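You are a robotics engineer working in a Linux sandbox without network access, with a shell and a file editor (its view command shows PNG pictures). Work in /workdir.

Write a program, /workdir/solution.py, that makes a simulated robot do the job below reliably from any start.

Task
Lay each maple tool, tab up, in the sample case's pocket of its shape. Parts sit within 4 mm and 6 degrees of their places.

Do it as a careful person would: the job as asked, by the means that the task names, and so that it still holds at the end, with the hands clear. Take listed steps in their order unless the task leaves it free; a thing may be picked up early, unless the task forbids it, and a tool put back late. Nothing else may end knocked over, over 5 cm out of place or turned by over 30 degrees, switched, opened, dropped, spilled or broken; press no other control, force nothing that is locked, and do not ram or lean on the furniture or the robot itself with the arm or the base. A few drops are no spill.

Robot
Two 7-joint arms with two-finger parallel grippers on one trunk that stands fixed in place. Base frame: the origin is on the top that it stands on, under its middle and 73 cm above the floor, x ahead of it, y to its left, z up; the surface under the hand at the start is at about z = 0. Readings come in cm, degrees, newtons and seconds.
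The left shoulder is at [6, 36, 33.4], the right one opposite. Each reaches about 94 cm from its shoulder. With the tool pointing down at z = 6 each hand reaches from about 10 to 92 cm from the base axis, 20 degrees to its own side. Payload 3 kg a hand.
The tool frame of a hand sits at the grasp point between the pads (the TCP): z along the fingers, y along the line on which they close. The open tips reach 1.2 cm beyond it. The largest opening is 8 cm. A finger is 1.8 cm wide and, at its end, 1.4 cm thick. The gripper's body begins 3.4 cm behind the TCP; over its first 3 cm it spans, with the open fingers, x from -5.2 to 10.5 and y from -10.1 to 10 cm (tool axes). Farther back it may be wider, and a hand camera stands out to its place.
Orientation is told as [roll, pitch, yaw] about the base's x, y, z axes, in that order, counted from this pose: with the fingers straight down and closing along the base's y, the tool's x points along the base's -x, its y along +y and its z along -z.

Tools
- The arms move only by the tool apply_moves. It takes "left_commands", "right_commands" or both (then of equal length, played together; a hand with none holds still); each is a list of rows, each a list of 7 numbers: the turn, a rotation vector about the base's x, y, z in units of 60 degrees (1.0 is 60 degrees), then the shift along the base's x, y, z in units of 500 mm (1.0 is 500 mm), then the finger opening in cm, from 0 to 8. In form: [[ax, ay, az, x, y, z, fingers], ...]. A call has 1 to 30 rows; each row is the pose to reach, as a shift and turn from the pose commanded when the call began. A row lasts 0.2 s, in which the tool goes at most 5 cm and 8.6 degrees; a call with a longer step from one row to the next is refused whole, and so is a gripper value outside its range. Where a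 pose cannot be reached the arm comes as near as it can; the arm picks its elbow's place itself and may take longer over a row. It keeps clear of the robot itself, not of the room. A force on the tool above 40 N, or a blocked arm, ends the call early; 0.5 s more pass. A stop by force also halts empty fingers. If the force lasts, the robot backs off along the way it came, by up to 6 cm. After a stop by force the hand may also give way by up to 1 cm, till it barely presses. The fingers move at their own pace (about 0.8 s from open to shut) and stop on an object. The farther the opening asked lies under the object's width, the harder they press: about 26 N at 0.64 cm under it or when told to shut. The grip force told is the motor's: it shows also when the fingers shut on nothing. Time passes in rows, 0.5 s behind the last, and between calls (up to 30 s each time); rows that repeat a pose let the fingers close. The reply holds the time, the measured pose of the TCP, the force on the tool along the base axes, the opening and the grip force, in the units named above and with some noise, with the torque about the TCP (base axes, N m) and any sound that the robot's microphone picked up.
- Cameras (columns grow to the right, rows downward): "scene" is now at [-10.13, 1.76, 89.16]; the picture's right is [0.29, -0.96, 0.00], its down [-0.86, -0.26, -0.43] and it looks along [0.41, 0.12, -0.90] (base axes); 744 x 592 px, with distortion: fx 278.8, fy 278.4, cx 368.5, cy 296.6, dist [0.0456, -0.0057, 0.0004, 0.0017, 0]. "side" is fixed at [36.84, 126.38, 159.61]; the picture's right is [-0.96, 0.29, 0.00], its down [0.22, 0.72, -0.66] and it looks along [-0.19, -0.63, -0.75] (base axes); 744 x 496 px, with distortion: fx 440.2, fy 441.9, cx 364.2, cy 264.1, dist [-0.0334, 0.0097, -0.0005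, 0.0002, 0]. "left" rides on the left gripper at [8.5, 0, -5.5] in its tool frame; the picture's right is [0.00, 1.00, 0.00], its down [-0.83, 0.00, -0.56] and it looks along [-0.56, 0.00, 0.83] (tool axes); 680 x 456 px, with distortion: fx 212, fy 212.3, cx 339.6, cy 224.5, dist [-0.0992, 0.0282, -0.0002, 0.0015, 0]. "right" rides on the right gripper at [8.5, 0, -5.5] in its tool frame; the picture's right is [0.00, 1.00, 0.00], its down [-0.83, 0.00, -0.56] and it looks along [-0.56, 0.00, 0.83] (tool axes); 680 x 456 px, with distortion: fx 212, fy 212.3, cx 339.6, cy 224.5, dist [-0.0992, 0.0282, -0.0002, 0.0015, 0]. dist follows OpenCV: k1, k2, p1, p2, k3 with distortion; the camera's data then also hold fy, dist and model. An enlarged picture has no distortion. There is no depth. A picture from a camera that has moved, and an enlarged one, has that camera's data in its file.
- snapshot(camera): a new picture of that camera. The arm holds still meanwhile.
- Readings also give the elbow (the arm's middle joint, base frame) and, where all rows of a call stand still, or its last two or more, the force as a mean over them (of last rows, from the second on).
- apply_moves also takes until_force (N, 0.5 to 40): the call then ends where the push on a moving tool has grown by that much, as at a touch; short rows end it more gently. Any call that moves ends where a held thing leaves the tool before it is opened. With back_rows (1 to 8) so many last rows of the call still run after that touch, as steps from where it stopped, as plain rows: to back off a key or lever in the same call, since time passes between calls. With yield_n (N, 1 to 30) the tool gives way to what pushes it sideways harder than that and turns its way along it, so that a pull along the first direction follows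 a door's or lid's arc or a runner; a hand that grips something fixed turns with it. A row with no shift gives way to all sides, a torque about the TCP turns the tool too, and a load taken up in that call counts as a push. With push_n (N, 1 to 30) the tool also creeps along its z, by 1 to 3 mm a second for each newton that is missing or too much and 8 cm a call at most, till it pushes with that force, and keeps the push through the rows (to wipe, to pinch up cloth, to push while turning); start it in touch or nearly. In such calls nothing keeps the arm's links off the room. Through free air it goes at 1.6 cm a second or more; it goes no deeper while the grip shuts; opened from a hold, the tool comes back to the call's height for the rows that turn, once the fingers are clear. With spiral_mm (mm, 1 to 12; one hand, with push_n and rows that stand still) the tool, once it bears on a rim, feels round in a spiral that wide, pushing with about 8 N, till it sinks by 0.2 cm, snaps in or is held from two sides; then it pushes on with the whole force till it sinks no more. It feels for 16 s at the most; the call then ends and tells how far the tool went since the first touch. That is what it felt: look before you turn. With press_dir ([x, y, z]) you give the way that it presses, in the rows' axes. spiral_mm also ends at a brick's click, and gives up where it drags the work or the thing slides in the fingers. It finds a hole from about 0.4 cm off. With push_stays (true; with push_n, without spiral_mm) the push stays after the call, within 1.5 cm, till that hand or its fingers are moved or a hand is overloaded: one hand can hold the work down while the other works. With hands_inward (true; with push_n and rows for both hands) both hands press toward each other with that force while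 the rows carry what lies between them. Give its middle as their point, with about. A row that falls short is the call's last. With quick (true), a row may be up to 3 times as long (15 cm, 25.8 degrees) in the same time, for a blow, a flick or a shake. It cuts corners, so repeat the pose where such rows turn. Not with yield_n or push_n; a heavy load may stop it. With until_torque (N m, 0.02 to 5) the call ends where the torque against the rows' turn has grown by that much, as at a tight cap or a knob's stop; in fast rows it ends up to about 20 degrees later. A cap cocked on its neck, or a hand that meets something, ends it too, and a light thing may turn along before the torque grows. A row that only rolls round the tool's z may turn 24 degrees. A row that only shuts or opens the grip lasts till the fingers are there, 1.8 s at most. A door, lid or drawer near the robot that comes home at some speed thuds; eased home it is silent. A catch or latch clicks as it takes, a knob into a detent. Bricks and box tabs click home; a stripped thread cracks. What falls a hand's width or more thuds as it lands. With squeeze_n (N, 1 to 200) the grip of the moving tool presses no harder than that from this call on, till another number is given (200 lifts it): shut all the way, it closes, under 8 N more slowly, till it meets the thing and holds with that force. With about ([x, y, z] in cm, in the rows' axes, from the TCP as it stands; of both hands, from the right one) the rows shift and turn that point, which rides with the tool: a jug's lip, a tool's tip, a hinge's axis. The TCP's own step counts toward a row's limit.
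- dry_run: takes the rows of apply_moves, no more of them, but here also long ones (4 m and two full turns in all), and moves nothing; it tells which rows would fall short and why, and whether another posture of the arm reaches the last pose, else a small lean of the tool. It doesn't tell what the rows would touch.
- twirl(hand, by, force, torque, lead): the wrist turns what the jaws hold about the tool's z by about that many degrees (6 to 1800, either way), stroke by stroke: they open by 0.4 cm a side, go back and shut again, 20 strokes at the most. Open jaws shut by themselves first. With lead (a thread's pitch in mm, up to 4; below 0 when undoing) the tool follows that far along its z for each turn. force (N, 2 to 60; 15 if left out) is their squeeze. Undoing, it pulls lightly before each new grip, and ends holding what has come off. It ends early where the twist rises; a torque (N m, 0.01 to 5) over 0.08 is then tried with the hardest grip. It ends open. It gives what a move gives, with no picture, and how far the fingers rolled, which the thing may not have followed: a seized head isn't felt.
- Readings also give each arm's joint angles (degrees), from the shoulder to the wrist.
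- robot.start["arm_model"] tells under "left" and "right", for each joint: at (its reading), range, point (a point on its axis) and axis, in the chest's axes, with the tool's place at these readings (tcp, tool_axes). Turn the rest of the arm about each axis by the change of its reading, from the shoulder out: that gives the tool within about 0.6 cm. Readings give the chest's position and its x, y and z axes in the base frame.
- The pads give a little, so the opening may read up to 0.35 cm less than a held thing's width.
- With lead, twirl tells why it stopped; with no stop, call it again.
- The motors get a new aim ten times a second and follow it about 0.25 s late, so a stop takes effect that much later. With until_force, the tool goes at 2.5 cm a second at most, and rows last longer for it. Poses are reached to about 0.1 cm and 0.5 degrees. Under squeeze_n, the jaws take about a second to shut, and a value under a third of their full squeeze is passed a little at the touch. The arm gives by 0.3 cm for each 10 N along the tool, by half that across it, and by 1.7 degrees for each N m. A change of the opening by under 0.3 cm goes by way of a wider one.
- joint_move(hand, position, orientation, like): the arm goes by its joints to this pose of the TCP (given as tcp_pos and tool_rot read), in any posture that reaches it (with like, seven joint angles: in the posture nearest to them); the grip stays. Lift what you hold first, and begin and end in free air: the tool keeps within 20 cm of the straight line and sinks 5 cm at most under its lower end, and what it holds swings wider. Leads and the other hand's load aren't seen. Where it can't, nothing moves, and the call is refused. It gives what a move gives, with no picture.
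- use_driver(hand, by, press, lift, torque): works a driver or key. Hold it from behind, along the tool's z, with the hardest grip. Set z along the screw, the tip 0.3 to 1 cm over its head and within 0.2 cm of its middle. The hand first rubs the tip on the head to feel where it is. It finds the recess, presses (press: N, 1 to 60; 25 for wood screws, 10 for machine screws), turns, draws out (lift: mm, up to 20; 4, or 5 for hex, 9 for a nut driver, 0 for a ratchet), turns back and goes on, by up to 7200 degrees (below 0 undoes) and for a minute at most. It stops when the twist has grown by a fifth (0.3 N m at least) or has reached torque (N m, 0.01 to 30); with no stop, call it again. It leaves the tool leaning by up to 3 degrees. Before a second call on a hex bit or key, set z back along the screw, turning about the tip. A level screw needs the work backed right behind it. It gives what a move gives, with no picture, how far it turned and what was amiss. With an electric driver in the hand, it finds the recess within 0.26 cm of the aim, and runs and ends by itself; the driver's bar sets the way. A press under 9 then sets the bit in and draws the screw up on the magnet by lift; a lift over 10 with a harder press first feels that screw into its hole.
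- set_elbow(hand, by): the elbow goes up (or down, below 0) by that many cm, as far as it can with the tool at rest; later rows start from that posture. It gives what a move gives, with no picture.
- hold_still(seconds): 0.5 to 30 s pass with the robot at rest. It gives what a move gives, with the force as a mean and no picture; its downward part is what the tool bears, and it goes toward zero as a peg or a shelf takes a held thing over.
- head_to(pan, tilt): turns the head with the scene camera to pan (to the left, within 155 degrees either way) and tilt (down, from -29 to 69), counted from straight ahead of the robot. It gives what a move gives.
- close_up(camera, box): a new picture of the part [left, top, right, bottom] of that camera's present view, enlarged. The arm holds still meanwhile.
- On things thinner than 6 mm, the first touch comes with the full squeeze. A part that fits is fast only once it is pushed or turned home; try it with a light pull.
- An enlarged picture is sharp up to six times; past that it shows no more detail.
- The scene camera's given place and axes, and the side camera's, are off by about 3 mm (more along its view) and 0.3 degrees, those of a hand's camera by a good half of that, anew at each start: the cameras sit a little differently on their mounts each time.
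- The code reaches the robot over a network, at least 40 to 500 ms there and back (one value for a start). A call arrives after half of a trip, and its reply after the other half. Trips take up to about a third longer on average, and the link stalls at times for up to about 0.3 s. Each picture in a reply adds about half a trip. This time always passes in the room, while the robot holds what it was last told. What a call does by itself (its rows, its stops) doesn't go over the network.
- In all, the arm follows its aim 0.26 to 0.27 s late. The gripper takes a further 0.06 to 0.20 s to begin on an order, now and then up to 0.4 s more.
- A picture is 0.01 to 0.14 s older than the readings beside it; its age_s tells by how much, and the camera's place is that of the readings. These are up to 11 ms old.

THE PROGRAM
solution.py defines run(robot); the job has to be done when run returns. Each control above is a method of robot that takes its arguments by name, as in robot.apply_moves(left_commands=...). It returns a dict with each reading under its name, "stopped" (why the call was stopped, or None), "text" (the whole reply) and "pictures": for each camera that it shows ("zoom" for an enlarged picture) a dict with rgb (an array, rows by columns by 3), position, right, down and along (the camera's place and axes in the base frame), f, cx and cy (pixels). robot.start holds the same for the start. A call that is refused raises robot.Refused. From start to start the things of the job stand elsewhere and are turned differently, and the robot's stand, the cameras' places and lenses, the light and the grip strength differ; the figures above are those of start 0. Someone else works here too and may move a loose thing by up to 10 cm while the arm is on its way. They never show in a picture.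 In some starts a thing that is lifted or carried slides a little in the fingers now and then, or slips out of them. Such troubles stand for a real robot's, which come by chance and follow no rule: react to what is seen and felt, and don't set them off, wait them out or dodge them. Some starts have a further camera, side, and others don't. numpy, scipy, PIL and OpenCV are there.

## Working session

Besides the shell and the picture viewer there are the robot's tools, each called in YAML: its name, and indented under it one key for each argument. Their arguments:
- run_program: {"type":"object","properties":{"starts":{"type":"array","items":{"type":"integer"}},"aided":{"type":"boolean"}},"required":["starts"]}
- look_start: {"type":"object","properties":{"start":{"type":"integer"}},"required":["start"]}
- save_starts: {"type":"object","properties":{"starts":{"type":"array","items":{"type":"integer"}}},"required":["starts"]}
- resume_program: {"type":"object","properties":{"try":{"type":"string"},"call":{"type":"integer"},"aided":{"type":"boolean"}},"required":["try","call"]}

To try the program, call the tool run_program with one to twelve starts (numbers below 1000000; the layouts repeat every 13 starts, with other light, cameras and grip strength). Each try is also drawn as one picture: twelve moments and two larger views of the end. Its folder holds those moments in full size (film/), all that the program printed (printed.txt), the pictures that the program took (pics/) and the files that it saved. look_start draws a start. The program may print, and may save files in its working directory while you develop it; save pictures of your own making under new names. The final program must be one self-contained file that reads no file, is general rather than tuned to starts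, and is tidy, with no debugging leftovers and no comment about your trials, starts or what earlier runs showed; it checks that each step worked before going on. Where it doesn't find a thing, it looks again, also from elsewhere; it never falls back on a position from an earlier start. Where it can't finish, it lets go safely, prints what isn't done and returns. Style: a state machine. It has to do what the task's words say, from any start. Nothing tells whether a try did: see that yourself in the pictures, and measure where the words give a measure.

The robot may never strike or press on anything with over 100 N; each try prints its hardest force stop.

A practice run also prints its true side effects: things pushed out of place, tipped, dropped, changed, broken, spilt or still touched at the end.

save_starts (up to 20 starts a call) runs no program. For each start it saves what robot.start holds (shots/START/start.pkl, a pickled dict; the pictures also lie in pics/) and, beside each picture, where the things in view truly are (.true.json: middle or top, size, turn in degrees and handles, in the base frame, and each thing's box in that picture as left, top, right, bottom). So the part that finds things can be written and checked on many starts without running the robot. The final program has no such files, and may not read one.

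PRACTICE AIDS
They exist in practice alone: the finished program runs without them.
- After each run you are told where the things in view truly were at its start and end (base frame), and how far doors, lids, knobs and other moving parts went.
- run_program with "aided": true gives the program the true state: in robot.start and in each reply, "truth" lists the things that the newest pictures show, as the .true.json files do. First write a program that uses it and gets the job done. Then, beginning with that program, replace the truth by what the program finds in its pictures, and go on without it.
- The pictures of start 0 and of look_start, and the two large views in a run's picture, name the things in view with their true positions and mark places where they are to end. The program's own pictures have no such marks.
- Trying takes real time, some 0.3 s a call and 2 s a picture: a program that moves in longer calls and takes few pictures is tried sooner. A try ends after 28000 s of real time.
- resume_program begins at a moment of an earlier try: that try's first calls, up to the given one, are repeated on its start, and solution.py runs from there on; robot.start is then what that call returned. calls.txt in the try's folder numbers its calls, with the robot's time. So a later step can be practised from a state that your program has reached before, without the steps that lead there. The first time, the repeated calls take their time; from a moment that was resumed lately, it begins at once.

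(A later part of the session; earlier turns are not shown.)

```bash
cd /workdir; mkdir -p v; python3 -c "
import cv2,numpy as np
ims=[]
for s in range(13):
    im=cv2.imread(f'shots/{s}/pics/000_scene.png')
    ims.append(cv2.resize(im,(620,493)))
ims.append(ims[0]*0);ims.append(ims[0]*0)
cv2.imwrite('v/a.png',np.vstack([np.hstack(ims[0:3]),np.hstack(ims[3:6])]))
cv2.imwrite('v/b.png',np.vstack([np.hstack(ims[6:9]),np.hstack(ims[9:12])]))
"
```

```text
(no output)
```

View /workdir/v/a.png

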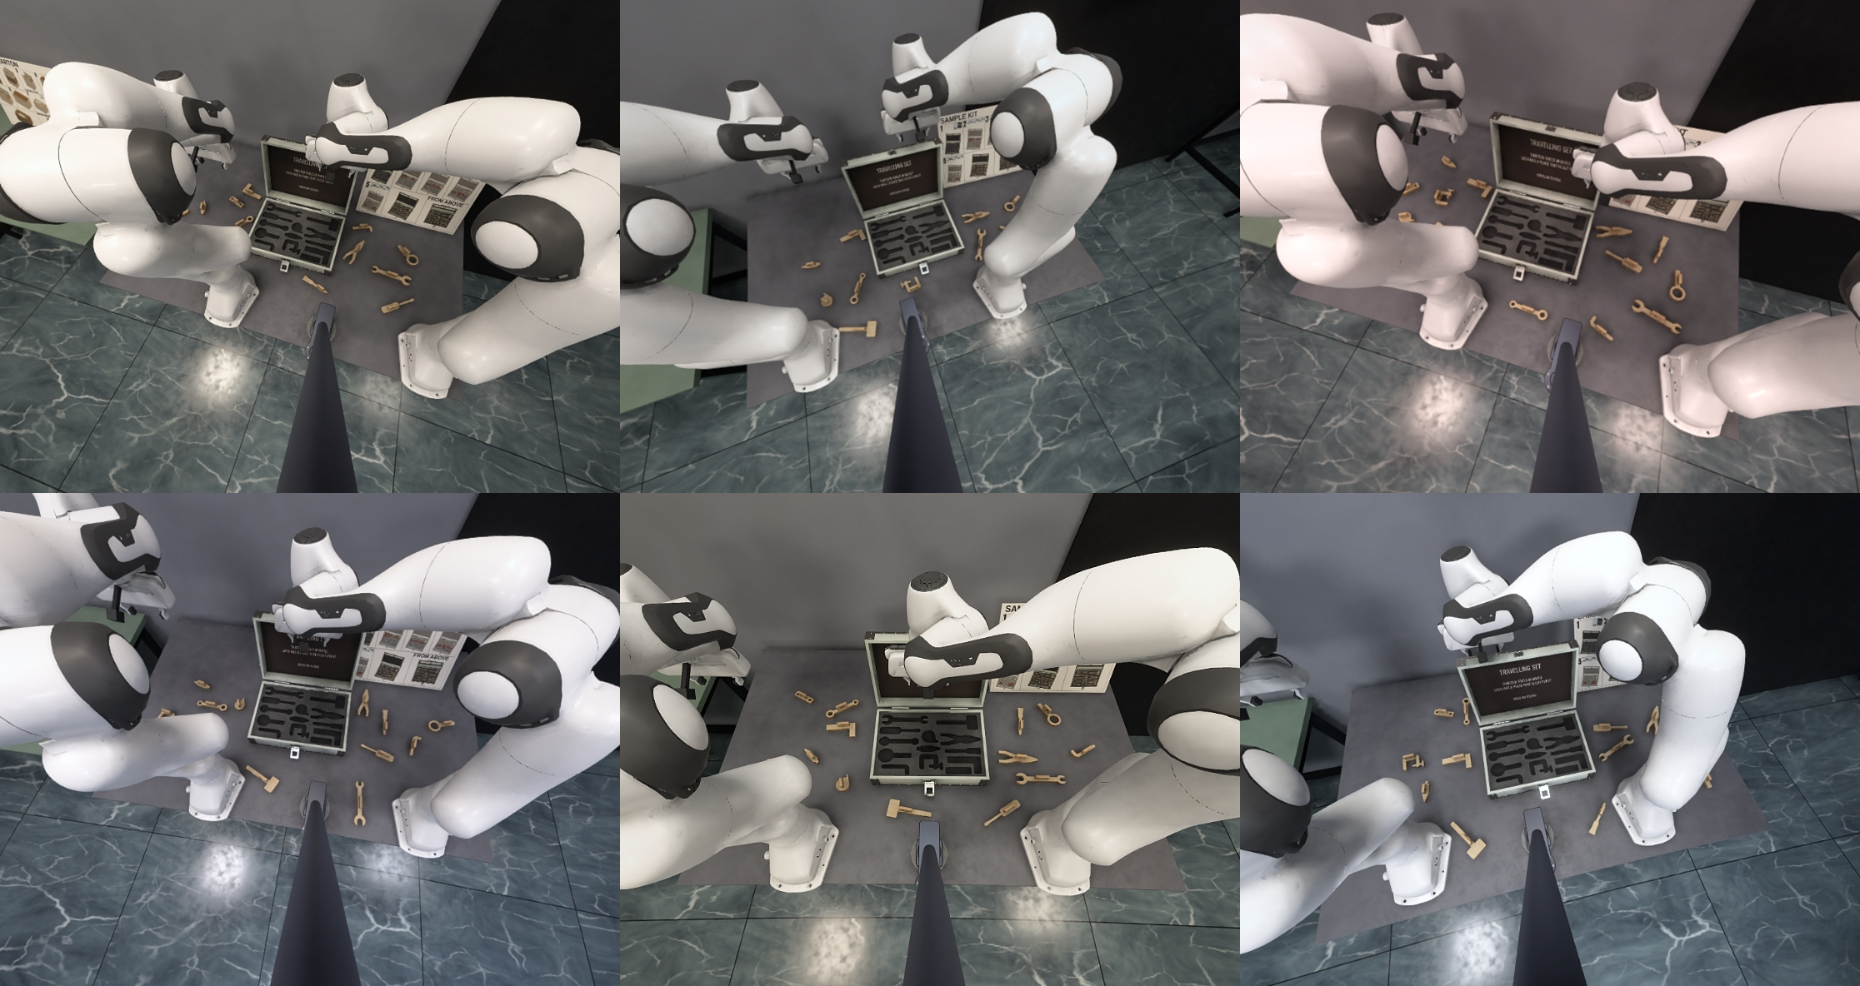

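View /workdir/v/b.png

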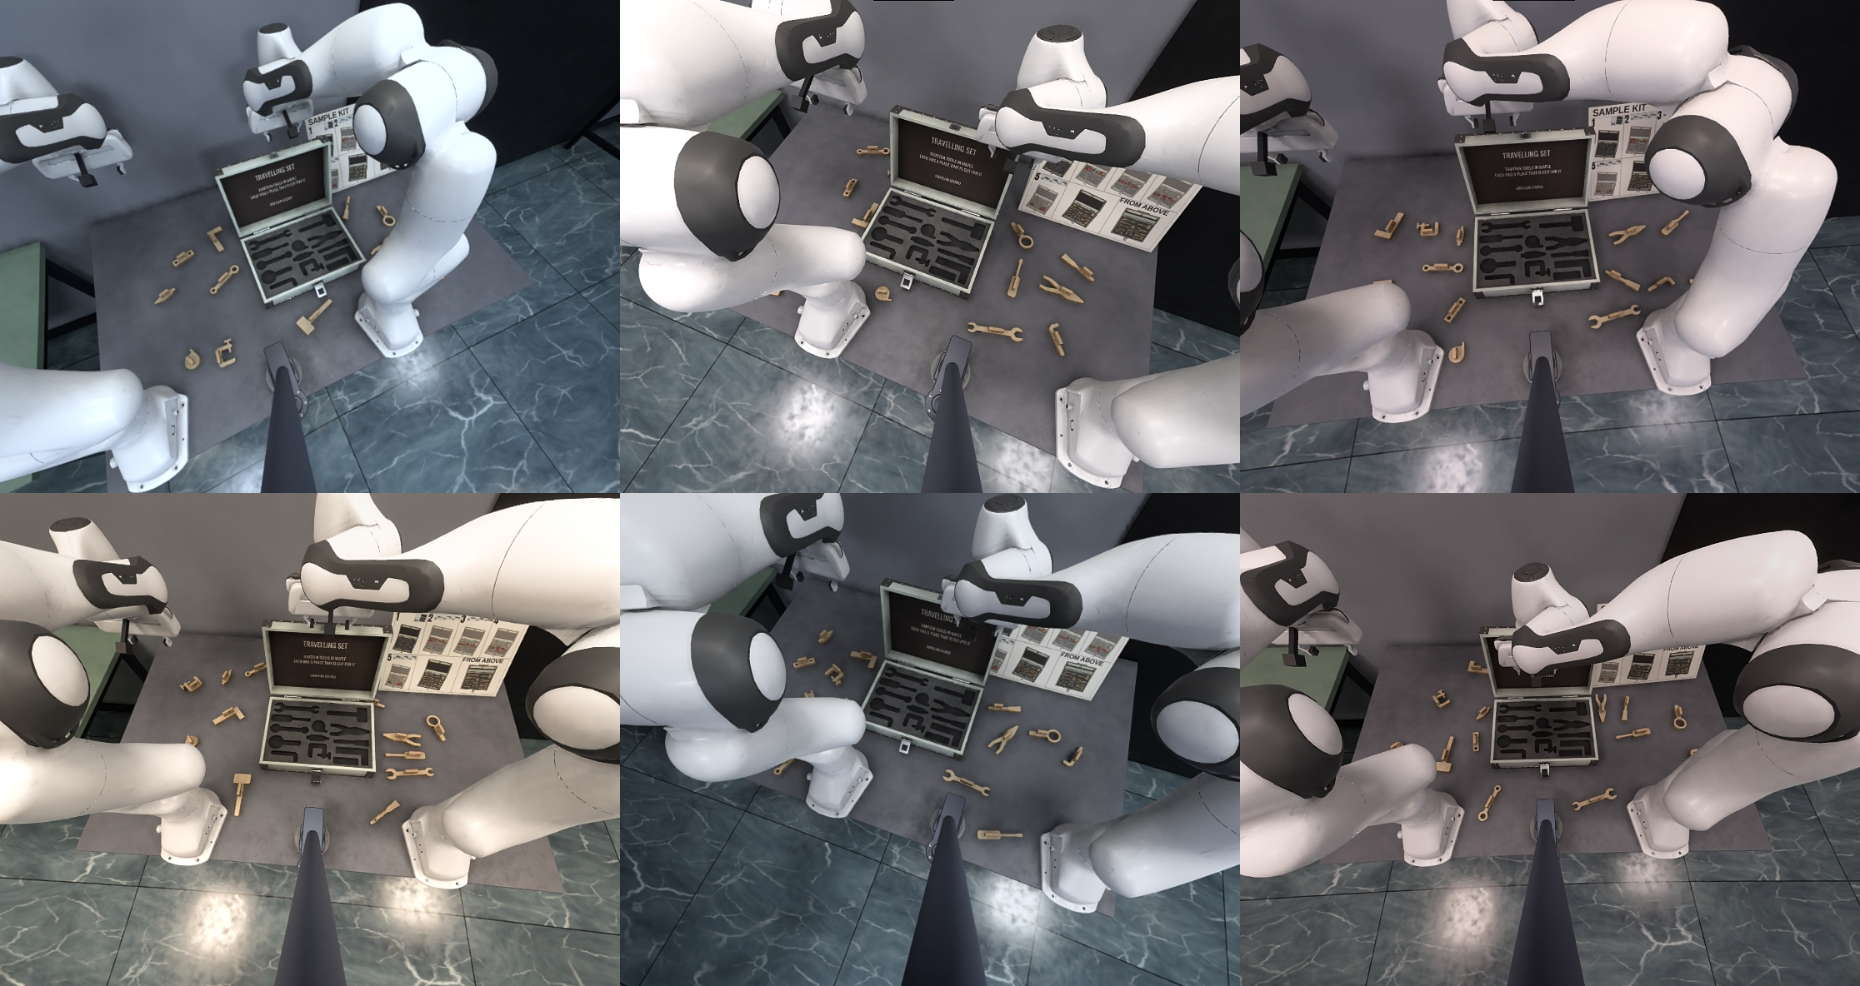

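look_start:
  start: 9

```text
t: 0.0
left_tcp_pos: [46.25, 48.73, 29.05]
left_tool_rot: [0.0, 0.0, 0.0]
left_force: [-0.5, -0.2, 0.3]
left_ft_torque: [0.04, 0.0, 0.02]
left_gripper_width: 7.98
left_finger_force: 0.0
left_joint angles: [-17.5, -18.8, -0.1, 145.3, 0.0, 53.5, -17.5]
left_elbow: [3.62, 35.4, 66.17]
right_tcp_pos: [48.51, -0.58, 36.47]
right_tool_rot: [0.0, 0.0, 0.0]
right_force: [-0.3, -0.3, 0.6]
right_ft_torque: [0.0, -0.01, -0.01]
right_gripper_width: 8.01
right_finger_force: 0.0
right_joint angles: [34.7, -0.3, 5.1, 114.0, 0.0, 66.3, 39.8]
right_elbow: [11.97, -30.88, 65.13]
chest position: [-0.01, 0.01, 33.4]
chest axes: [[1.0, 0.0, 0.0], [0.0, 1.0, 0.0], [0.0, 0.0, 1.0]]
head pan, tilt: [4.1, 64.3]
pictures: runs/002_start9/pics/000_scene.png, runs/002_start9/pics/000_right.png, runs/002_start9/pics/000_left.png, runs/002_start9/pics/000_side.png
```

```bash
cd /workdir; cat > solution.py <<'E'
import numpy as np, os
def run(robot):
    print(os.getcwd())
    print([m for m in dir(robot) if not m.startswith('_')])
    print(robot.start.get('truth'))
    r=robot.close_up(camera='scene',box=[310,230,470,360])
    print(r['text']); print({k:v for k,v in r['pictures']['zoom'].items() if k!='rgb'}, r['pictures']['zoom']['rgb'].shape)
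    r=robot.close_up(camera='scene',box=[460,130,650,260])
    r=robot.close_up(camera='scene',box=[450,240,560,360])
    print({k:v for k,v in r['pictures']['zoom'].items() if k!='rgb'}, r['pictures']['zoom']['rgb'].shape)
    r=robot.close_up(camera='left',box=[200,50,480,260])
    print({k:v for k,v in r['pictures']['zoom'].items() if k!='rgb'}, r['pictures']['zoom']['rgb'].shape)
    r=robot.apply_moves(right_commands=[[0,0,0,-0.05*i,0,0,8] for i in range(1,7)])
    print(r['text'], list(r['pictures']), list(r))
    r=robot.close_up(camera='right',box=[200,50,480,260])
    r=robot.dry_run(right_commands=[[0,0,0,-0.05,0,0,8],[0,0,0,-0.05,-0.4,-0.6,8],[0,0,0,-0.25,-0.4,-0.66,8],[0,0,2,-0.25,-0.4,-0.66,8]])
    print(r)
E
```

```text
(no output)
```

run_program:
  starts: [9]
  aided: true

```text
start 9: the program ran to its end; ended at 4 s after 7 calls; force stops 0; side effects: none; picture: runs/003_start9/film.png
truly, at the start (base frame, cm): maple open spanner middle [22.9, -30.0, 1.8], turned -82.0 degrees; maple mallet middle [11.8, 23.6, 1.8], turned 2.0 degrees; maple stubby driver middle [29.1, -29.0, 1.8], turned 93.0 degrees; maple tape measure middle [28.3, 43.0, 1.8], turned -143.0 degrees; maple pliers middle [35.6, -28.3, 1.8], turned 84.0 degrees; maple ring spanner middle [61.7, 24.8, 1.8], turned 125.0 degrees; maple plumb bob middle [56.9, 36.8, 1.8], turned -15.0 degrees; maple dusting brush middle [9.4, -21.3, 1.8], turned -50.0 degrees; maple magnifier middle [40.3, -40.6, 1.8], turned -160.0 degrees; maple clamp middle [52.1, 49.4, 1.8], turned 137.0 degrees; maple try square middle [38.5, 32.5, 1.8], turned -49.0 degrees; maple angle key middle [50.0, -19.5, 1.8], turned 70.0 degrees; maple pocket level middle [56.1, 7.7,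 1.8], turned -46.0 degrees; sample case lid middle [51.9, 0.0, 18.5], turned to 102.0 degrees (shut 0.0, open 102.0); sample case middle [32.5, 0.0, 3.2], turned -90.0 degrees; sample case latch middle [17.9, 0.0, 3.7], turned to 125.0 degrees (shut 0.0, open 125.0)
truly, at the end (base frame, cm): maple open spanner middle [22.9, -30.0, 1.8], turned -82.0 degrees; maple mallet middle [11.8, 23.6, 1.8], turned 2.0 degrees; maple stubby driver middle [29.1, -29.0, 1.8], turned 93.0 degrees; maple tape measure middle [28.3, 43.0, 1.8], turned -143.0 degrees; maple pliers middle [35.6, -28.3, 1.8], turned 84.0 degrees; maple ring spanner middle [61.7, 24.8, 1.8], turned 125.0 degrees; maple plumb bob middle [56.9, 36.8, 1.8], turned -15.0 degrees; maple dusting brush middle [9.4, -21.3, 1.8], turned -50.0 degrees; maple magnifier middle [40.3, -40.6, 1.8], turned -160.0 degrees; maple clamp middle [52.1, 49.4, 1.8], turned 137.0 degrees; maple try square middle [38.5, 32.5, 1.8], turned -49.0 degrees; maple angle key middle [50.0, -19.5, 1.8], turned 70.0 degrees; maple pocket level middle [56.1, 7.7, 1.8], turned -46.0 degrees; sample case lid middle [51.9, 0.0, 18.5], turned to 102.0 degrees (shut 0.0, open 102.0); sample case middle [32.5, 0.0, 3.2], turned -90.0 degrees; sample case latch middle [17.9, 0.0, 3.7], turned to 125.0 degrees (shut 0.0, open 125.0)
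truly, parts that move: sample case lid turns from 0 (shut) to 102 (open) degrees: 102 at the start, 102 to 102 on the way, 102 at the end; sample case latch turns from 0 (shut) to 125 (open) degrees: 125 at the start, 125 to 125 on the way, 125 at the end
n about the tool's z of", 'chest position', 'chest axes', 'head pan, tilt', 'truth', 'pictures']
{'stopped': None, 'text': 'every row is in reach', 'every row is in reach': '', 'truth': [{'name': 'maple open spanner', 'centre': [22.9, -30.0, 1.8], 'size': [15.2, 3.8, 3.5], 'yaw': -82.0, 'tilt': 0, 'foot_top_z': [0.0, 3.5]}, {'name': 'maple mallet', 'centre': [11.8, 23.6, 1.8], 'size': [13.4, 5.4, 3.5], 'yaw': 2.0, 'tilt': 0, 'foot_top_z': [0.0, 3.5]}, {'name': 'maple stubby driver', 'centre': [29.1, -29.0, 1.8], 'size': [13.0, 2.4, 3.5], 'yaw': 93.0, 'tilt': 0, 'foot_top_z': [0.0, 3.5]}, {'name': 'maple tape measure', 'centre': [28.3, 43.0, 1.8], 'size': [5.1, 4.2, 3.5], 'yaw': -143.0, 'tilt': 0, 'foot_top_z': [0.0, 3.5]}, {'name': 'maple pliers', 'centre': [35.6, -28.3, 1.8], 'size': [12.6, 4.3, 3.5], 'yaw': 84.0, 'tilt': 0, 'foot_top_z': [0.0, 3.5]}, {'name': 'maple ring spanner', 'centre': [61.7, 24.8, 1.8], 'size': [12.5, 3.1, 3.5], 'yaw': 125.0, 'tilt': 0, 'foot_top_z': [0.0, 3.5]}, {'name': 'maple plumb bob', 'centre': [56.9, 36.8, 1.8], 'size': [7.3, 1.9, 3.5], 'yaw': -15.0, 'tilt': 0, 'foot_top_z': [0.0, 3.5]}, {'name': 'maple dusting brush', 'centre': [9.4, -21.3, 1.8], 'size': [11.0, 2.1, 3.5], 'yaw': -50.0, 'tilt': 0, 'foot_top_z': [0.0, 3.5]}, {'name': 'maple magnifier', 'centre': [40.3, -40.6, 1.8], 'size': [10.1, 4.6, 3.5], 'yaw': -160.0, 'tilt': 0, 'foot_top_z': [0.0, 3.5]}, {'name': 'maple clamp', 'centre': [52.1, 49.4, 1.8], 'size': [7.0, 5.0, 3.5], 'yaw': 137.0, 'tilt': 0, 'foot_top_z': [0.0, 3.5]}, {'name':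 'maple try square', 'centre': [38.5, 32.5, 1.8], 'size': [10.0, 5.4, 3.5], 'yaw': -49.0, 'tilt': 0, 'foot_top_z': [0.0, 3.5]}, {'name': 'maple angle key', 'centre': [50.0, -19.5, 1.8], 'size': [8.3, 3.0, 3.5], 'yaw': 70.0, 'tilt': 0, 'foot_top_z': [0.0, 3.5]}, {'name': 'maple pocket level', 'centre': [56.1, 7.7, 1.8], 'size': [7.6, 2.0, 3.5], 'yaw': -46.0, 'tilt': 0, 'foot_top_z': [0.0, 3.5]}, {'name': 'sample case lid', 'centre': [51.9, 0.0, 18.5], 'handles': [[55.7, 0.0, 17.6]], 'moves': 'turns', 'axis': [0.0, 1.0, 0.0], 'pivot': [46.0, 0.0, 6.5], 'now': 102.0, 'shut_open': [0.0, 102.0]}, {'name': 'sample case', 'centre': [32.5, 0.0, 3.2], 'size': [36.0, 26.2, 6.4], 'yaw': -90.0, 'tilt': 0, 'foot_top_z': [0.0, 6.4]}, {'name': 'sample case latch', 'centre': [17.9, 0.0, 3.7], 'handles': [[17.0, 0.0, 2.3]], 'moves': 'turns', 'axis': [0.0, -1.0, 0.0], 'pivot': [19.8, 0.0, 5.2], 'now': 125.0, 'shut_open': [0.0, 125.0]}], 'pictures': {}}
```

View /workdir/runs/002_start9/pics/000_side.png

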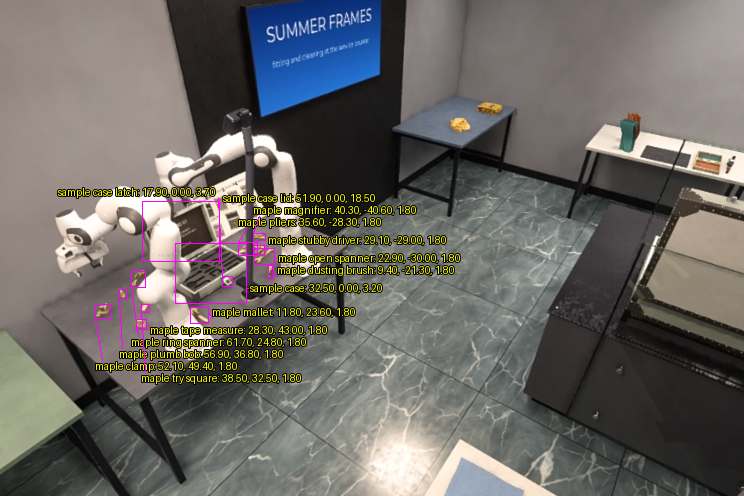

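```bash
cd /workdir; ls -R runs/003_start9; cut -c1-700 runs/003_start9/printed.txt | head -60; cat runs/003_start9/calls.txt
```

```text
runs/003_start9:
calls.txt
film
film.png
pics
printed.txt
solution.py

runs/003_start9/film:
00_0s.png
01_0s.png
02_0s.png
03_0s.png
04_0s.png
05_0s.png
06_4s.png
07_4s.png
08_4s.png
09_4s.png
10_4s.png
11_4s.png

runs/003_start9/pics:
000_left.json
000_left.png
000_right.json
000_right.png
000_scene.json
000_scene.png
000_side.json
000_side.png
001_zoom.json
001_zoom.png
002_zoom.json
002_zoom.png
003_zoom.json
003_zoom.png
004_zoom.json
004_zoom.png
006_zoom.json
006_zoom.png
/workdir/runs/003_start9
['Refused', 'start']
[{'name': 'maple open spanner', 'centre': [22.9, -30.0, 1.8], 'size': [15.2, 3.8, 3.5], 'yaw': -82.0, 'tilt': 0, 'foot_top_z': [0.0, 3.5]}, {'name': 'maple mallet', 'centre': [11.8, 23.6, 1.8], 'size': [13.4, 5.4, 3.5], 'yaw': 2.0, 'tilt': 0, 'foot_top_z': [0.0, 3.5]}, {'name': 'maple stubby driver', 'centre': [29.1, -29.0, 1.8], 'size': [13.0, 2.4, 3.5], 'yaw': 93.0, 'tilt': 0, 'foot_top_z': [0.0, 3.5]}, {'name': 'maple tape measure', 'centre': [28.3, 43.0, 1.8], 'size': [5.1, 4.2, 3.5], 'yaw': -143.0, 'tilt': 0, 'foot_top_z': [0.0, 3.5]}, {'name': 'maple pliers', 'centre': [35.6, -28.3, 1.8], 'size': [12.6, 4.3, 3.5], 'yaw': 84.0, 'tilt': 0, 'foot_top_z': [0.0, 3.5]}, {'name': 'maple ring 
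4.54 times; it has an f, cx and cy of its own
{'position': array([-9.86,  0.44, 89.18]), 'right': array([ 0.0719, -0.9974,  0.    ]), 'down': array([-0.8988, -0.0648, -0.4336]), 'along': array([ 0.4325,  0.0312, -0.9011]), 'f': 1534.1, 'cx': 275.5, 'cy': 302.1, 'age_s': 0.028} (590, 744, 3)
{'position': array([-9.86,  0.44, 89.18]), 'right': array([ 0.0719, -0.9974,  0.    ]), 'down': array([-0.8988, -0.0648, -0.4336]), 'along': array([ 0.4325,  0.0312, -0.9011]), 'f': 1666.4, 'cx': -292.7, 'cy': 278.4, 'age_s': 0.043} (590, 744, 3)
{'position': array([37.82, 48.71, 34.56]), 'right': array([4.e-04, 1.e+00, 0.e+00]), 'down': array([ 8.264e-01, -3.000e-04,  5.630e-01]), 'along': array([ 5.630e-01, -2.000e-04, -8.264e-01]), 'f': 424.9, 'cx': 340.7, 'cy': 380.9, 'age_s': 0.042} (455, 680, 3)
t: 3.4
left_tcp_pos: [46.25, 48.73, 29.04]
left_tool_rot: [0.0, 0.0, 0.0]
left_force: [-0.5, 0.1, -0.4]
left_ft_torque: [0.03, -0.03, -0.05]
left_gripper_width: 7.98
left_finger_force: 0.1
left_joint angles: [-17.5, -18.8, -0.1, 145.3, 0.0, 53.5, -17.5]
left_elbow: [3.62, 35.4, 66.17]
right_tcp_pos: [33.49, -0.48, 36.48]
right_tool_rot: [0.0, -0.2, 0.0]
right_force: [-0.6, 0.5, -0.7]
right_ft_torque: [-0.01, 0.0, 0.02]
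right_gripper_width: 8.01
right_finger_force: 0.1
right_joint angles: [39.5, -18.9, 11.7, 133.6, 4.1, 64.9, 49.0]
right_elbow: [2.86, -36.2, 65.79]
right joints allow a turn about the tool's z of: [70.0, -270.0]
chest position: [-0.01, 0.01, 33.4]
chest axes: [[1.0, 0.0, 0.0], [0.0, 1.0, 0.0], [0.0, 0.0, 1.0]]
head pan, tilt: [4.1, 64.3] [] ['stopped', 'text', 't', 'left_tcp_pos', 'left_tool_rot', 'left_force', 'left_ft_torque', 'left_gripper_width', 'left_finger_force', 'left_joint angles', 'left_elbow', 'right_tcp_pos', 'right_tool_rot', 'right_force', 'right_ft_torque', 'right_gripper_width', 'right_finger_force', 'right_joint angles', 'right_elbow', "right joints allow a turn about the tool's z of", 'chest position', 'chest axes', 'head pan, tilt', 'truth', 'pictures']
{'stopped': None, 'text': 'every row is in reach', 'every row is in reach': '', 'truth': [{'name': 'maple open spanner', 'centre': [22.9, -30.0, 1.8], 'size': [15.2, 3.8, 3.5], 'yaw': -82.0, 'tilt': 0, 'foot_top_z': [0.0, 3.5]}, {'name': 'maple mallet', 'centre': [11.8, 23.6, 1.8], 'size': [13.4, 5.4, 3.5], 'yaw': 2.0, 'tilt': 0, 'foot_top_z': [0.0, 3.5]}, {'name': 'maple stubby driver', 'centre': [29.1, -29.0, 1.8], 'size': [13.0, 2.4, 3.5], 'yaw': 93.0, 'tilt': 0, 'foot_top_z': [0.0, 3.5]}, {'name': 'maple tape measure', 'centre': [28.3, 43.0, 1.8], 'size': [5.1, 4.2, 3.5], 'yaw': -143.0, 'tilt': 0, 'foot_top_z': [0.0, 3.5]}, {'name': 'maple pliers', 'centre': [35.6, -28.3, 1.8], 'size': [
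1 0.2 s close_up
2 0.6 s close_up
3 0.9 s close_up
4 1.3 s close_up
5 3.4 s apply_moves
6 3.6 s close_up
7 4.0 s dry_run
```

View /workdir/runs/003_start9/pics/001_zoom.png

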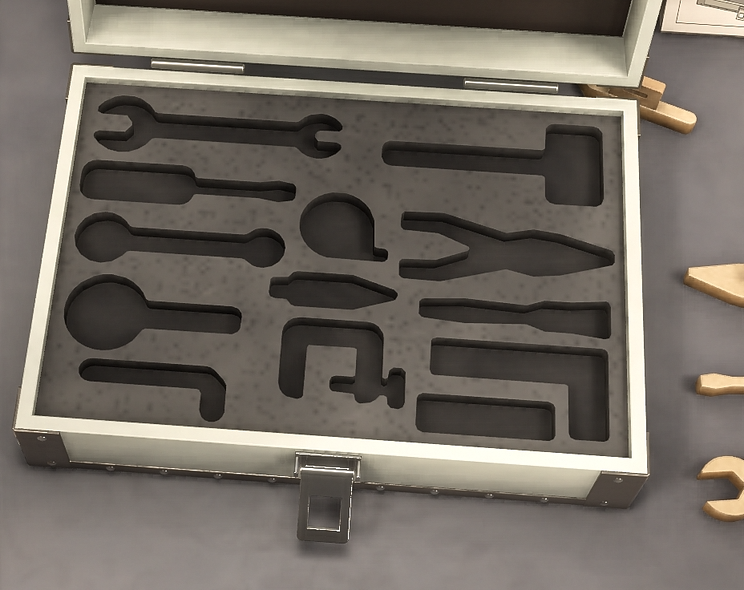

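View /workdir/runs/003_start9/pics/002_zoom.png

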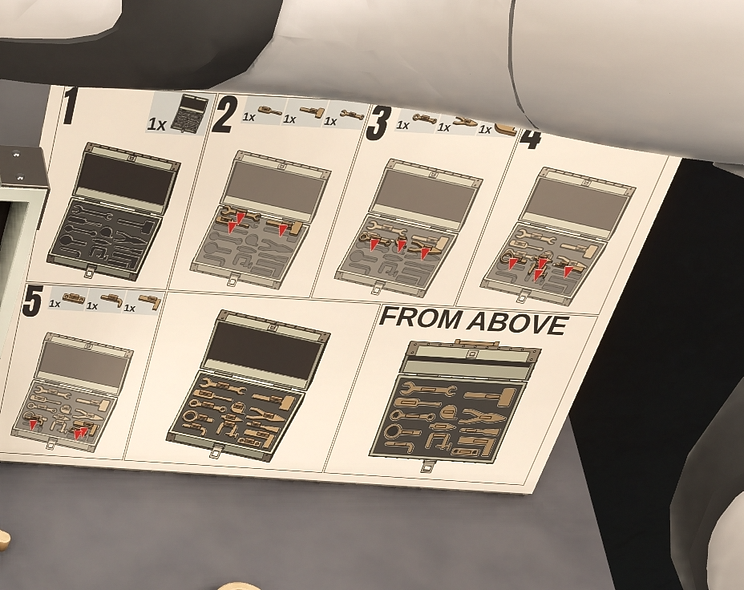

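View /workdir/runs/003_start9/pics/003_zoom.png

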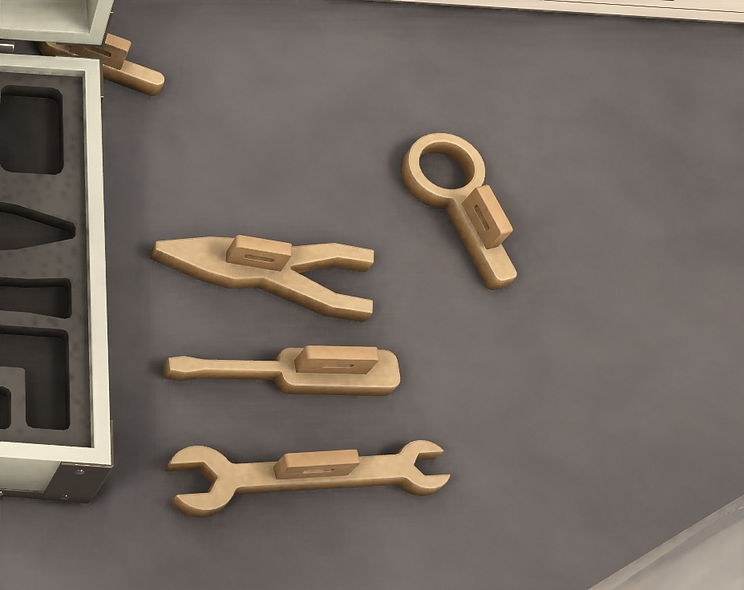

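View /workdir/runs/003_start9/pics/004_zoom.png

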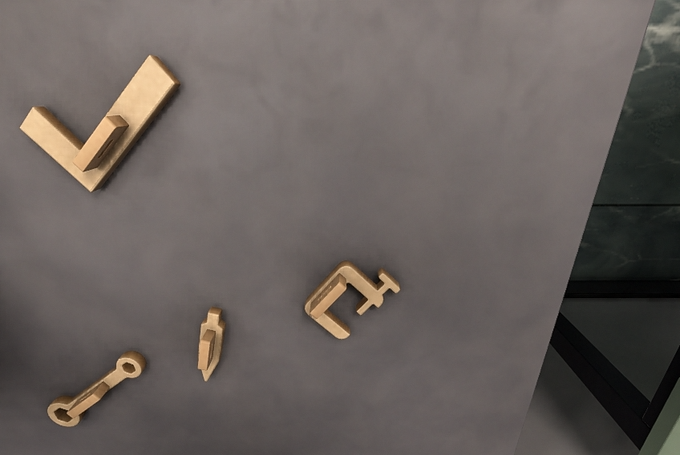

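View /workdir/runs/003_start9/pics/006_zoom.png

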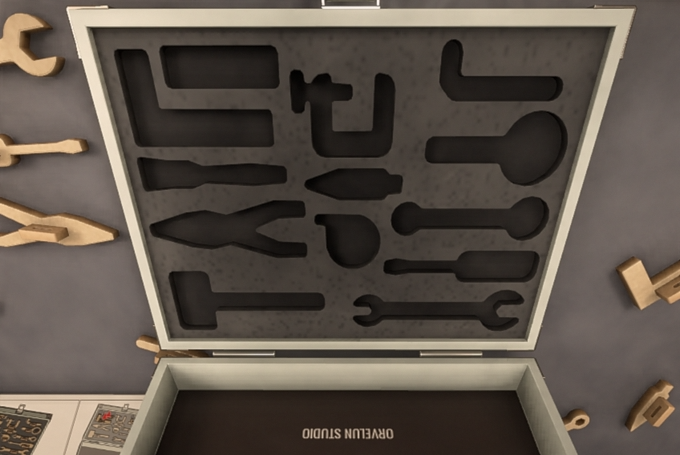

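View /workdir/runs/003_start9/film.png

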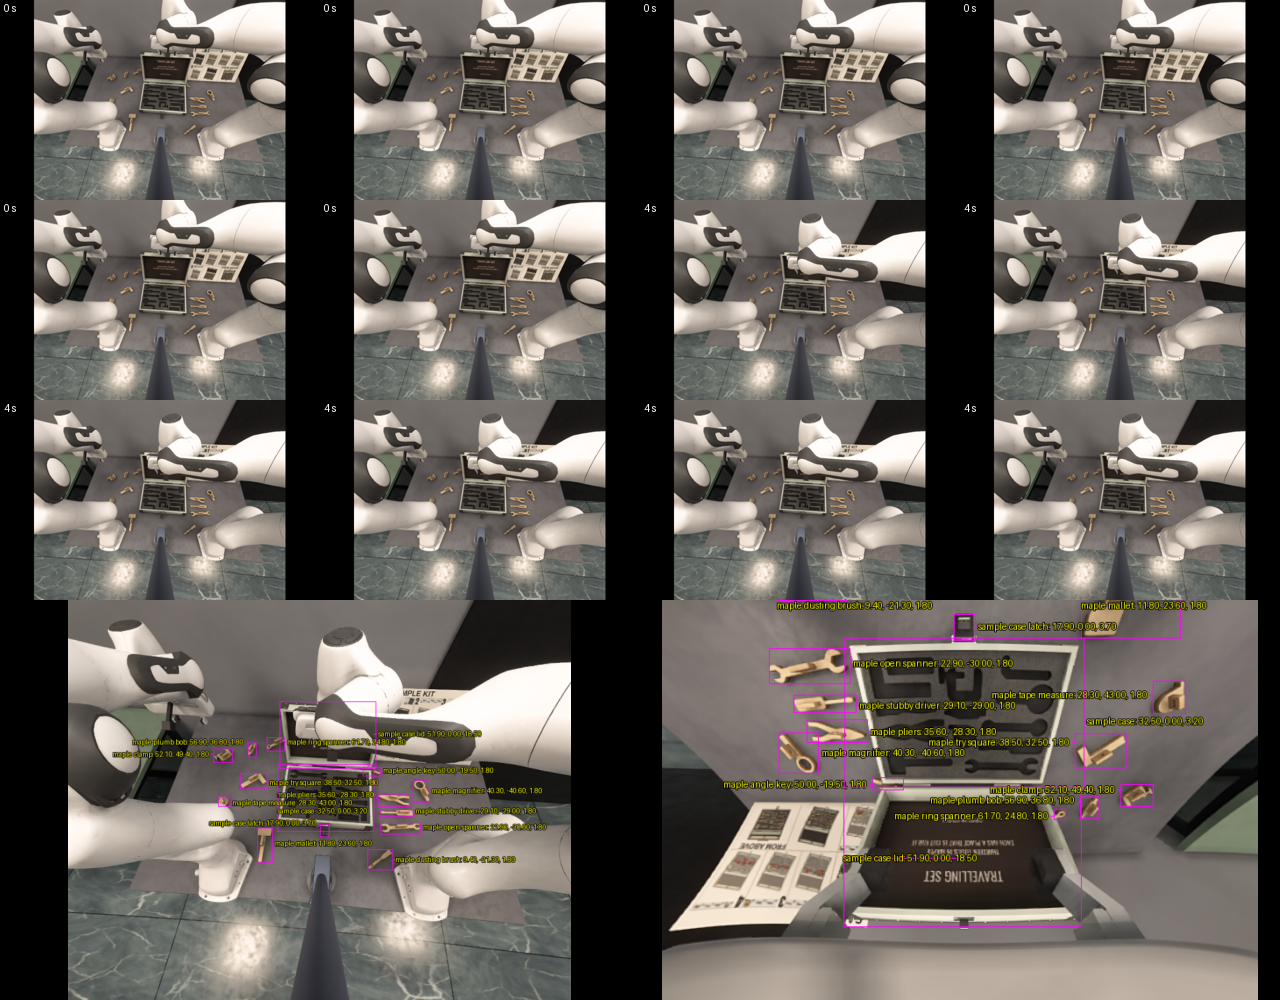

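```bash
mkdir -p /workdir/dev; cd /workdir/dev; cat > cam.py <<'E'
import numpy as np, cv2, json, pickle, glob
class Cam:
    def __init__(s,p):
        s.rgb=p.get('rgb'); s.pos=np.array(p['position'],float)
        R=np.array([p['right'],p['down'],p['along']],float); u,_,vt=np.linalg.svd(R); s.R=u@vt
        s.fx=p['f']; s.fy=p.get('fy',p['f']); s.cx=p['cx']; s.cy=p['cy']; s.dist=np.array(p.get('dist',[0]*5),float)
    def project(s,P):
        c=(np.asarray(P,float)-s.pos)@s.R.T
        z=np.maximum(c[...,2],1e-3); x=c[...,0]/z; y=c[...,1]/z
        k1,k2,p1,p2,k3=s.dist; r2=np.minimum(x*x+y*y,4.5); g=1+r2*(k1+r2*(k2+r2*k3))
        xd=x*g+2*p1*x*y+p2*(r2+2*x*x); yd=y*g+p1*(r2+2*y*y)+2*p2*x*y
        return np.stack([s.fx*xd+s.cx,s.fy*yd+s.cy],-1)
    def rays(s,uv):
        uv=np.asarray(uv,float); K=np.array([[s.fx,0,s.cx],[0,s.fy,s.cy],[0,0,1]])
        n=cv2.undistortPointsIter(uv.reshape(-1,1,2),K,s.dist,None,None,(3,40,1e-9)).reshape(uv.shape)
        return np.concatenate([n,np.ones(n.shape[:-1]+(1,))],-1)@s.R
    def onz(s,uv,z):
        d=s.rays(uv); return s.pos+d*((z-s.pos[2])/d[...,2])[...,None]
    def rect(s,x0,x1,y0,y1,z,res):
        xs=np.arange(x1,x0,-res); ys=np.arange(y1,y0,-res)
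        X,Y=np.meshgrid(xs,ys,indexing='ij'); uv=s.project(np.stack([X,Y,np.full_like(X,z)],-1)).astype('f4')
        return cv2.remap(s.rgb,uv[...,0],uv[...,1],cv2.INTER_CUBIC)
def load(path):
    p=json.load(open(path.replace('.png','.json'))); p['rgb']=cv2.imread(path)[...,::-1].copy(); return p
def start(s): return pickle.load(open(f'/workdir/shots/{s}/start.pkl','rb'))
def truth(s):
    T={}
    for f in glob.glob(f'/workdir/shots/{s}/pics/*.true.json'):
        for t in json.load(open(f))['things']: T[t['name']]=t
    return T
def save(n,im): cv2.imwrite('/workdir/v/'+n+'.png',np.ascontiguousarray(im[...,::-1]) if im.ndim==3 else im)
E
python3 - <<'E'
from cam import *
ims=[]
for s in range(13):
    c=Cam(start(s)['pictures']['scene'])
    im=c.rect(-30,110,-100,100,0,0.4).copy()
    im=np.clip(im*1.5,0,255).astype('u1')
    for x in range(-20,110,20): cv2.line(im,(0,int((110-x)/.4)),(500,int((110-x)/.4)),(255,255,0) if x in(0,80) else (0,90,90),1)
    cv2.putText(im,str(s),(5,25),0,0.8,(255,0,0),2)
    ims.append(im)
save('a',np.vstack([np.hstack(ims[i:i+4]) for i in (0,4,8)]))
E
```

```text
(no output)
```

View /workdir/v/a.png

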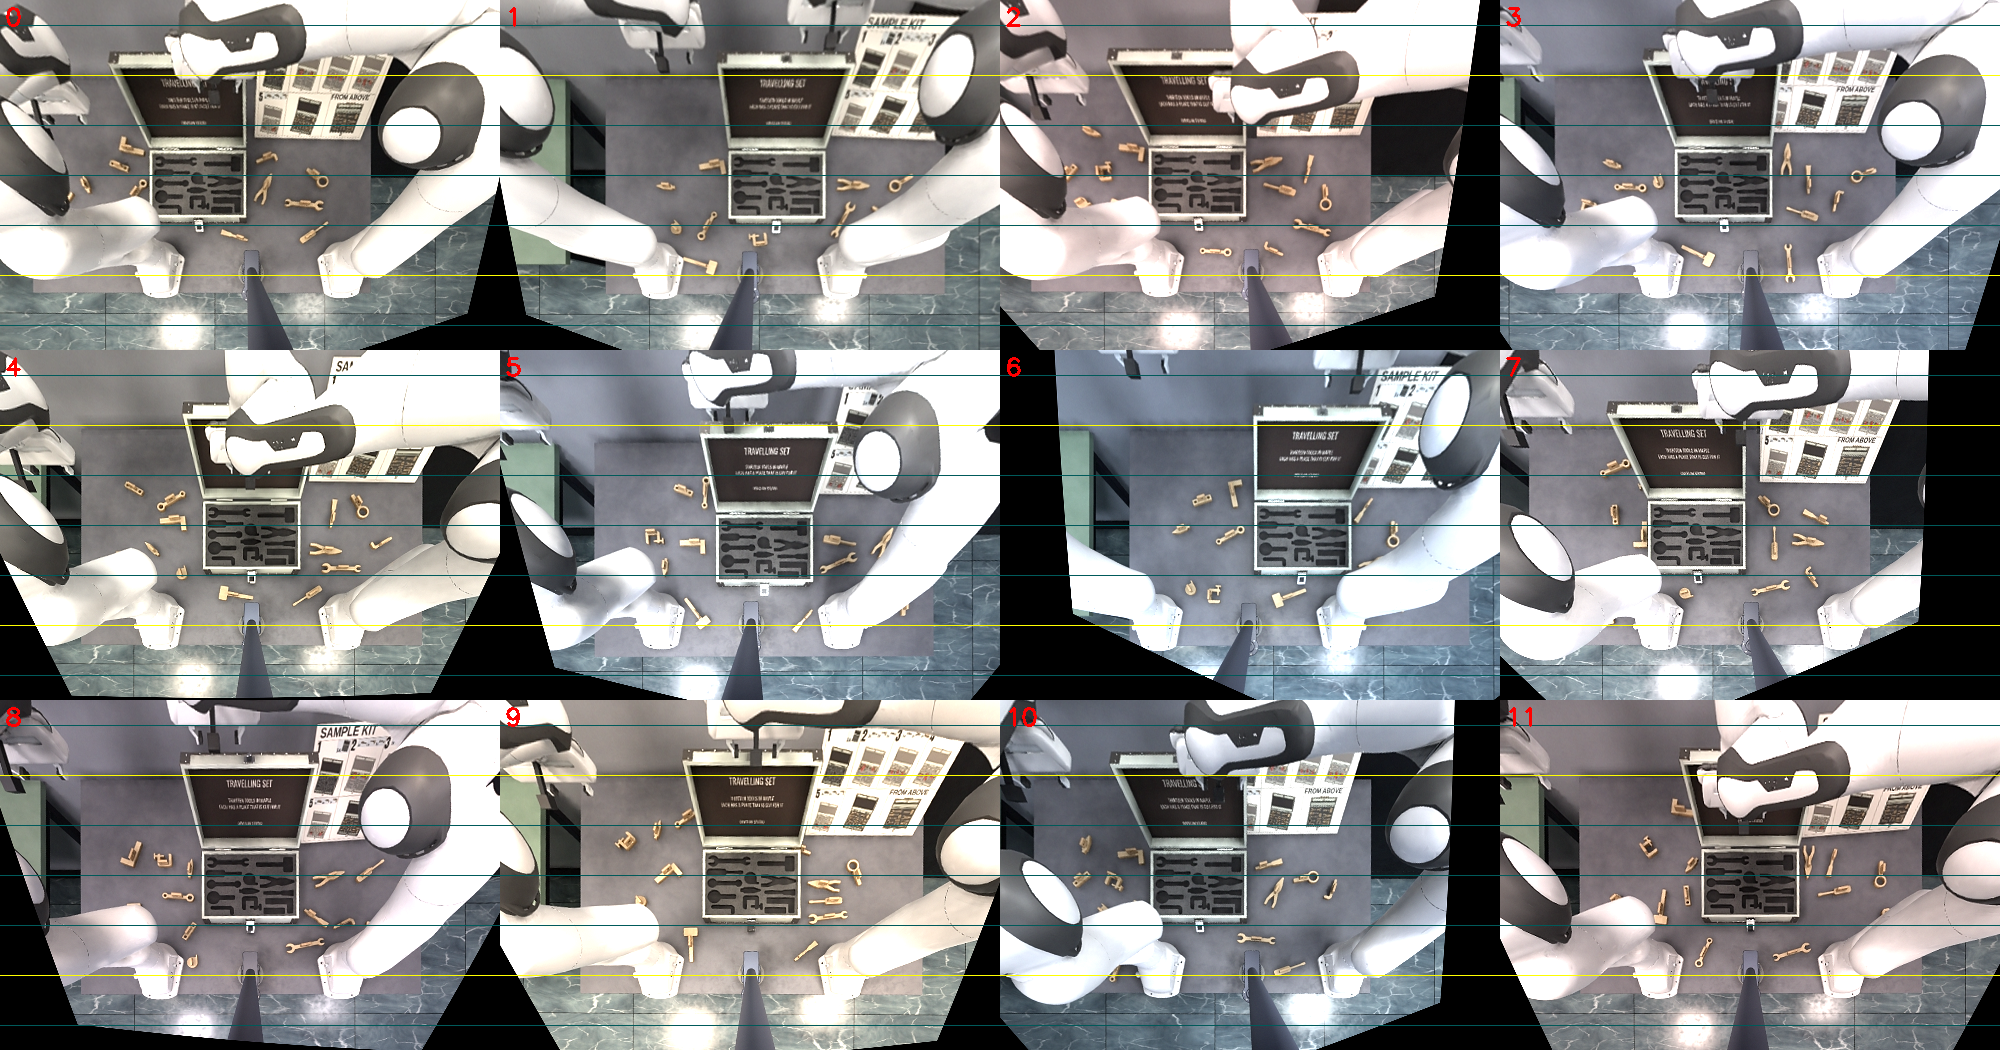

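```bash
cd /workdir/dev; cat > kin0.py <<'E'
import numpy as np
DH=[(0,33.3,0),(0,0,-90),(0,31.6,90),(8.25,0,90),(-8.25,38.4,-90),(0,0,90),(8.8,0,90)]
def frames(r,side):
    q=np.radians([r[0],r[1],r[2],-r[3],r[4],180-r[5],r[6]+45])
    T=np.eye(4);T[:3,3]=[6,-36,0.1];out=[T]
    for (a,d,al),t in zip(DH,q):
        al=np.radians(al);ca,sa,c,s=np.cos(al),np.sin(al),np.cos(t),np.sin(t)
        T=T@np.array([[c,-s,0,a],[s*ca,c*ca,-sa,-d*sa],[s*sa,c*sa,ca,d*ca],[0,0,0,1]]);out.append(T)
    c,s=np.cos(np.radians(135)),np.sin(np.radians(135))
    T=T@np.array([[c,-s,0,0],[s,c,0,0],[0,0,1,20.7],[0,0,0,1]]);out.append(T)
    out=np.array(out)
    if side=='left':
        M=np.diag([1,-1,1,1]);out=M@out
    return out
SPH=[(0,0,0,5,8),(1,0,-8,0,6),(1,0,-3,0,6),(1,0,0,-12,6),(1,0,0,-17,6),(2,0,0,3,6),(2,0,0,8,6),(2,0,-12,0,6),(2,0,-17,0,6),
(3,0,0,-10,6),(3,0,0,-6,5),(3,8,6,0,5.5),(3,8,2,0,5.5),(4,-8,9.5,0,6),(4,0,0,2,5.5),(4,0,0,6,5.5),(4,-8,6,0,5.5),
(5,0,5.5,0,6),(5,0,7.5,0,6),(5,0,0,-22,6),(5,0,5,-18,5),(5,1,8,-14,2.5),(5,1,8.5,-11,2.5),(5,1,9,-8,2.5),(5,1,9.5,-5,2.5),(5,-1,8,-14,2.5),(5,-1,8.5,-11,2.5),(5,-1,9,-8,2.5),(5,-1,9.5,-5,2.5),
(6,0,0,0,5),(6,8,-1,0,5),(6,8,3.5,0,5.2),(7,0,0,7,5),(7,2,4,8,2.5),(7,4,2,8,2.5),(7,4,6,8.5,2),(7,6,4,8.5,2)]
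E
python3 - <<'E'
from cam import *
from kin0 import *
np.set_printoptions(precision=2,suppress=True)
for s in range(13):
    d=start(s)
    for h in('left','right'):
        F=frames(d['arm_model'][h]['at'],h)
        print(s,h,F[-1][:3,3]-d[h+'_tcp_pos'],F[4][:3,3]-d[h+'_elbow'],F[-1][:3,0],d['arm_model'][h]['range'][6])
ims=[]
for s,cn in((1,'scene'),(8,'scene'),(0,'side'),(7,'side')):
    d=start(s);c=Cam(d['pictures'][cn]);im=cv2.resize(c.rgb,None,fx=1.3,fy=1.3)
    k=1.3
    for h in('left','right'):
        F=frames(d['arm_model'][h]['at'],h)
        for l,x,y,z,r in SPH:
            p=(F[l]@[x,y,z,1])[:3]; v=p-c.pos; v/=np.linalg.norm(v); a=np.cross(v,[1,0,0]);a/=np.linalg.norm(a);b=np.cross(v,a)
            t=np.linspace(0,6.3,30)[:,None]
            uv=c.project(p+r*(a*np.cos(t)+b*np.sin(t)))
            cv2.polylines(im,[(uv*k).astype('i4')],True,(255,0,0),1)
    o=np.zeros((770,967,3),'u1');o[:im.shape[0],:im.shape[1]]=im;ims.append(o)
save('a',np.vstack([np.hstack(ims[:2]),np.hstack(ims[2:])]))
E
```

```text
0 left [ 0.02 -0.02 -0.  ] [ 0.17 -0.08 -0.05] [-1. -0.  0.] [-209.0, 119.0]
0 right [-0.01 -0.02  0.02] [0.22 0.1  0.04] [-1. -0.  0.] [-209.0, 119.0]
1 left [-0.01 -0.02  0.  ] [ 0.04 -0.16 -0.26] [-1.  0. -0.] [-209.0, 119.0]
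1 right [ 0.01  0.   -0.01] [-0.22 -0.28  0.11] [-1. -0.  0.] [-209.0, 119.0]
2 left [ 0.    0.   -0.01] [ 0.13 -0.14  0.19] [-1.  0. -0.] [-209.0, 119.0]
2 right [ 0.01 -0.01 -0.  ] [0.12 0.12 0.  ] [-1.  0. -0.] [-209.0, 119.0]
3 left [ 0.01 -0.01  0.01] [-0.03 -0.2  -0.13] [-1. -0.  0.] [-209.0, 119.0]
3 right [ 0.   -0.02  0.  ] [-0.49 -0.04 -0.03] [-1. -0. -0.] [-209.0, 119.0]
4 left [ 0.03 -0.03  0.01] [-0.2  -0.26 -0.02] [-1. -0. -0.] [-209.0, 119.0]
4 right [-0.02 -0.   -0.01] [-0.1   0.03  0.02] [-1. -0.  0.] [-209.0, 119.0]
5 left [0.03 0.   0.  ] [-0.01  0.13 -0.09] [-1. -0. -0.] [-209.0, 119.0]
5 right [ 0.   -0.01  0.01] [ 0.28 -0.11  0.09] [-1. -0. -0.] [-209.0, 119.0]
6 left [ 0.   -0.03 -0.  ] [ 0.04 -0.09 -0.05] [-1. -0. -0.] [-209.0, 119.0]
6 right [-0.01 -0.03 -0.  ] [0.25 0.14 0.03] [-1. -0. -0.] [-209.0, 119.0]
7 left [ 0.02 -0.02 -0.02] [-0.16 -0.02 -0.25] [-1. -0.  0.] [-209.0, 119.0]
7 right [-0.01 -0.01 -0.03] [-0.11  0.04  0.1 ] [-1. -0.  0.] [-209.0, 119.0]
8 left [ 0.02 -0.02 -0.01] [ 0.1  -0.12 -0.04] [-1. -0. -0.] [-209.0, 119.0]
8 right [-0.   -0.04  0.01] [ 0.03  0.09 -0.07] [-1. -0. -0.] [-209.0, 119.0]
9 left [-0.01 -0.    0.  ] [ 0.12 -0.1  -0.2 ] [-1.  0. -0.] [-209.0, 119.0]
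9 right [ 0.01  0.   -0.  ] [ 0.22  0.05 -0.08] [-1.  0. -0.] [-209.0, 119.0]
10 left [ 0.01 -0.02  0.01] [-0.06 -0.08 -0.04] [-1. -0.  0.] [-209.0, 119.0]
10 right [-0.   -0.01  0.  ] [-0.16  0.02 -0.12] [-1. -0.  0.] [-209.0, 119.0]
11 left [ 0.   -0.01  0.02] [ 0.    0.   -0.06] [-1. -0. -0.] [-209.0, 119.0]
11 right [ 0.01 -0.01 -0.01] [ 0.09 -0.29 -0.07] [-1. -0. -0.] [-209.0, 119.0]
12 left [ 0.01  0.   -0.  ] [-0.27 -0.04  0.16] [-1. -0.  0.] [-209.0, 119.0]
12 right [ 0.   -0.    0.01] [-0.17  0.43 -0.2 ] [-1.  0. -0.] [-209.0, 119.0]
```

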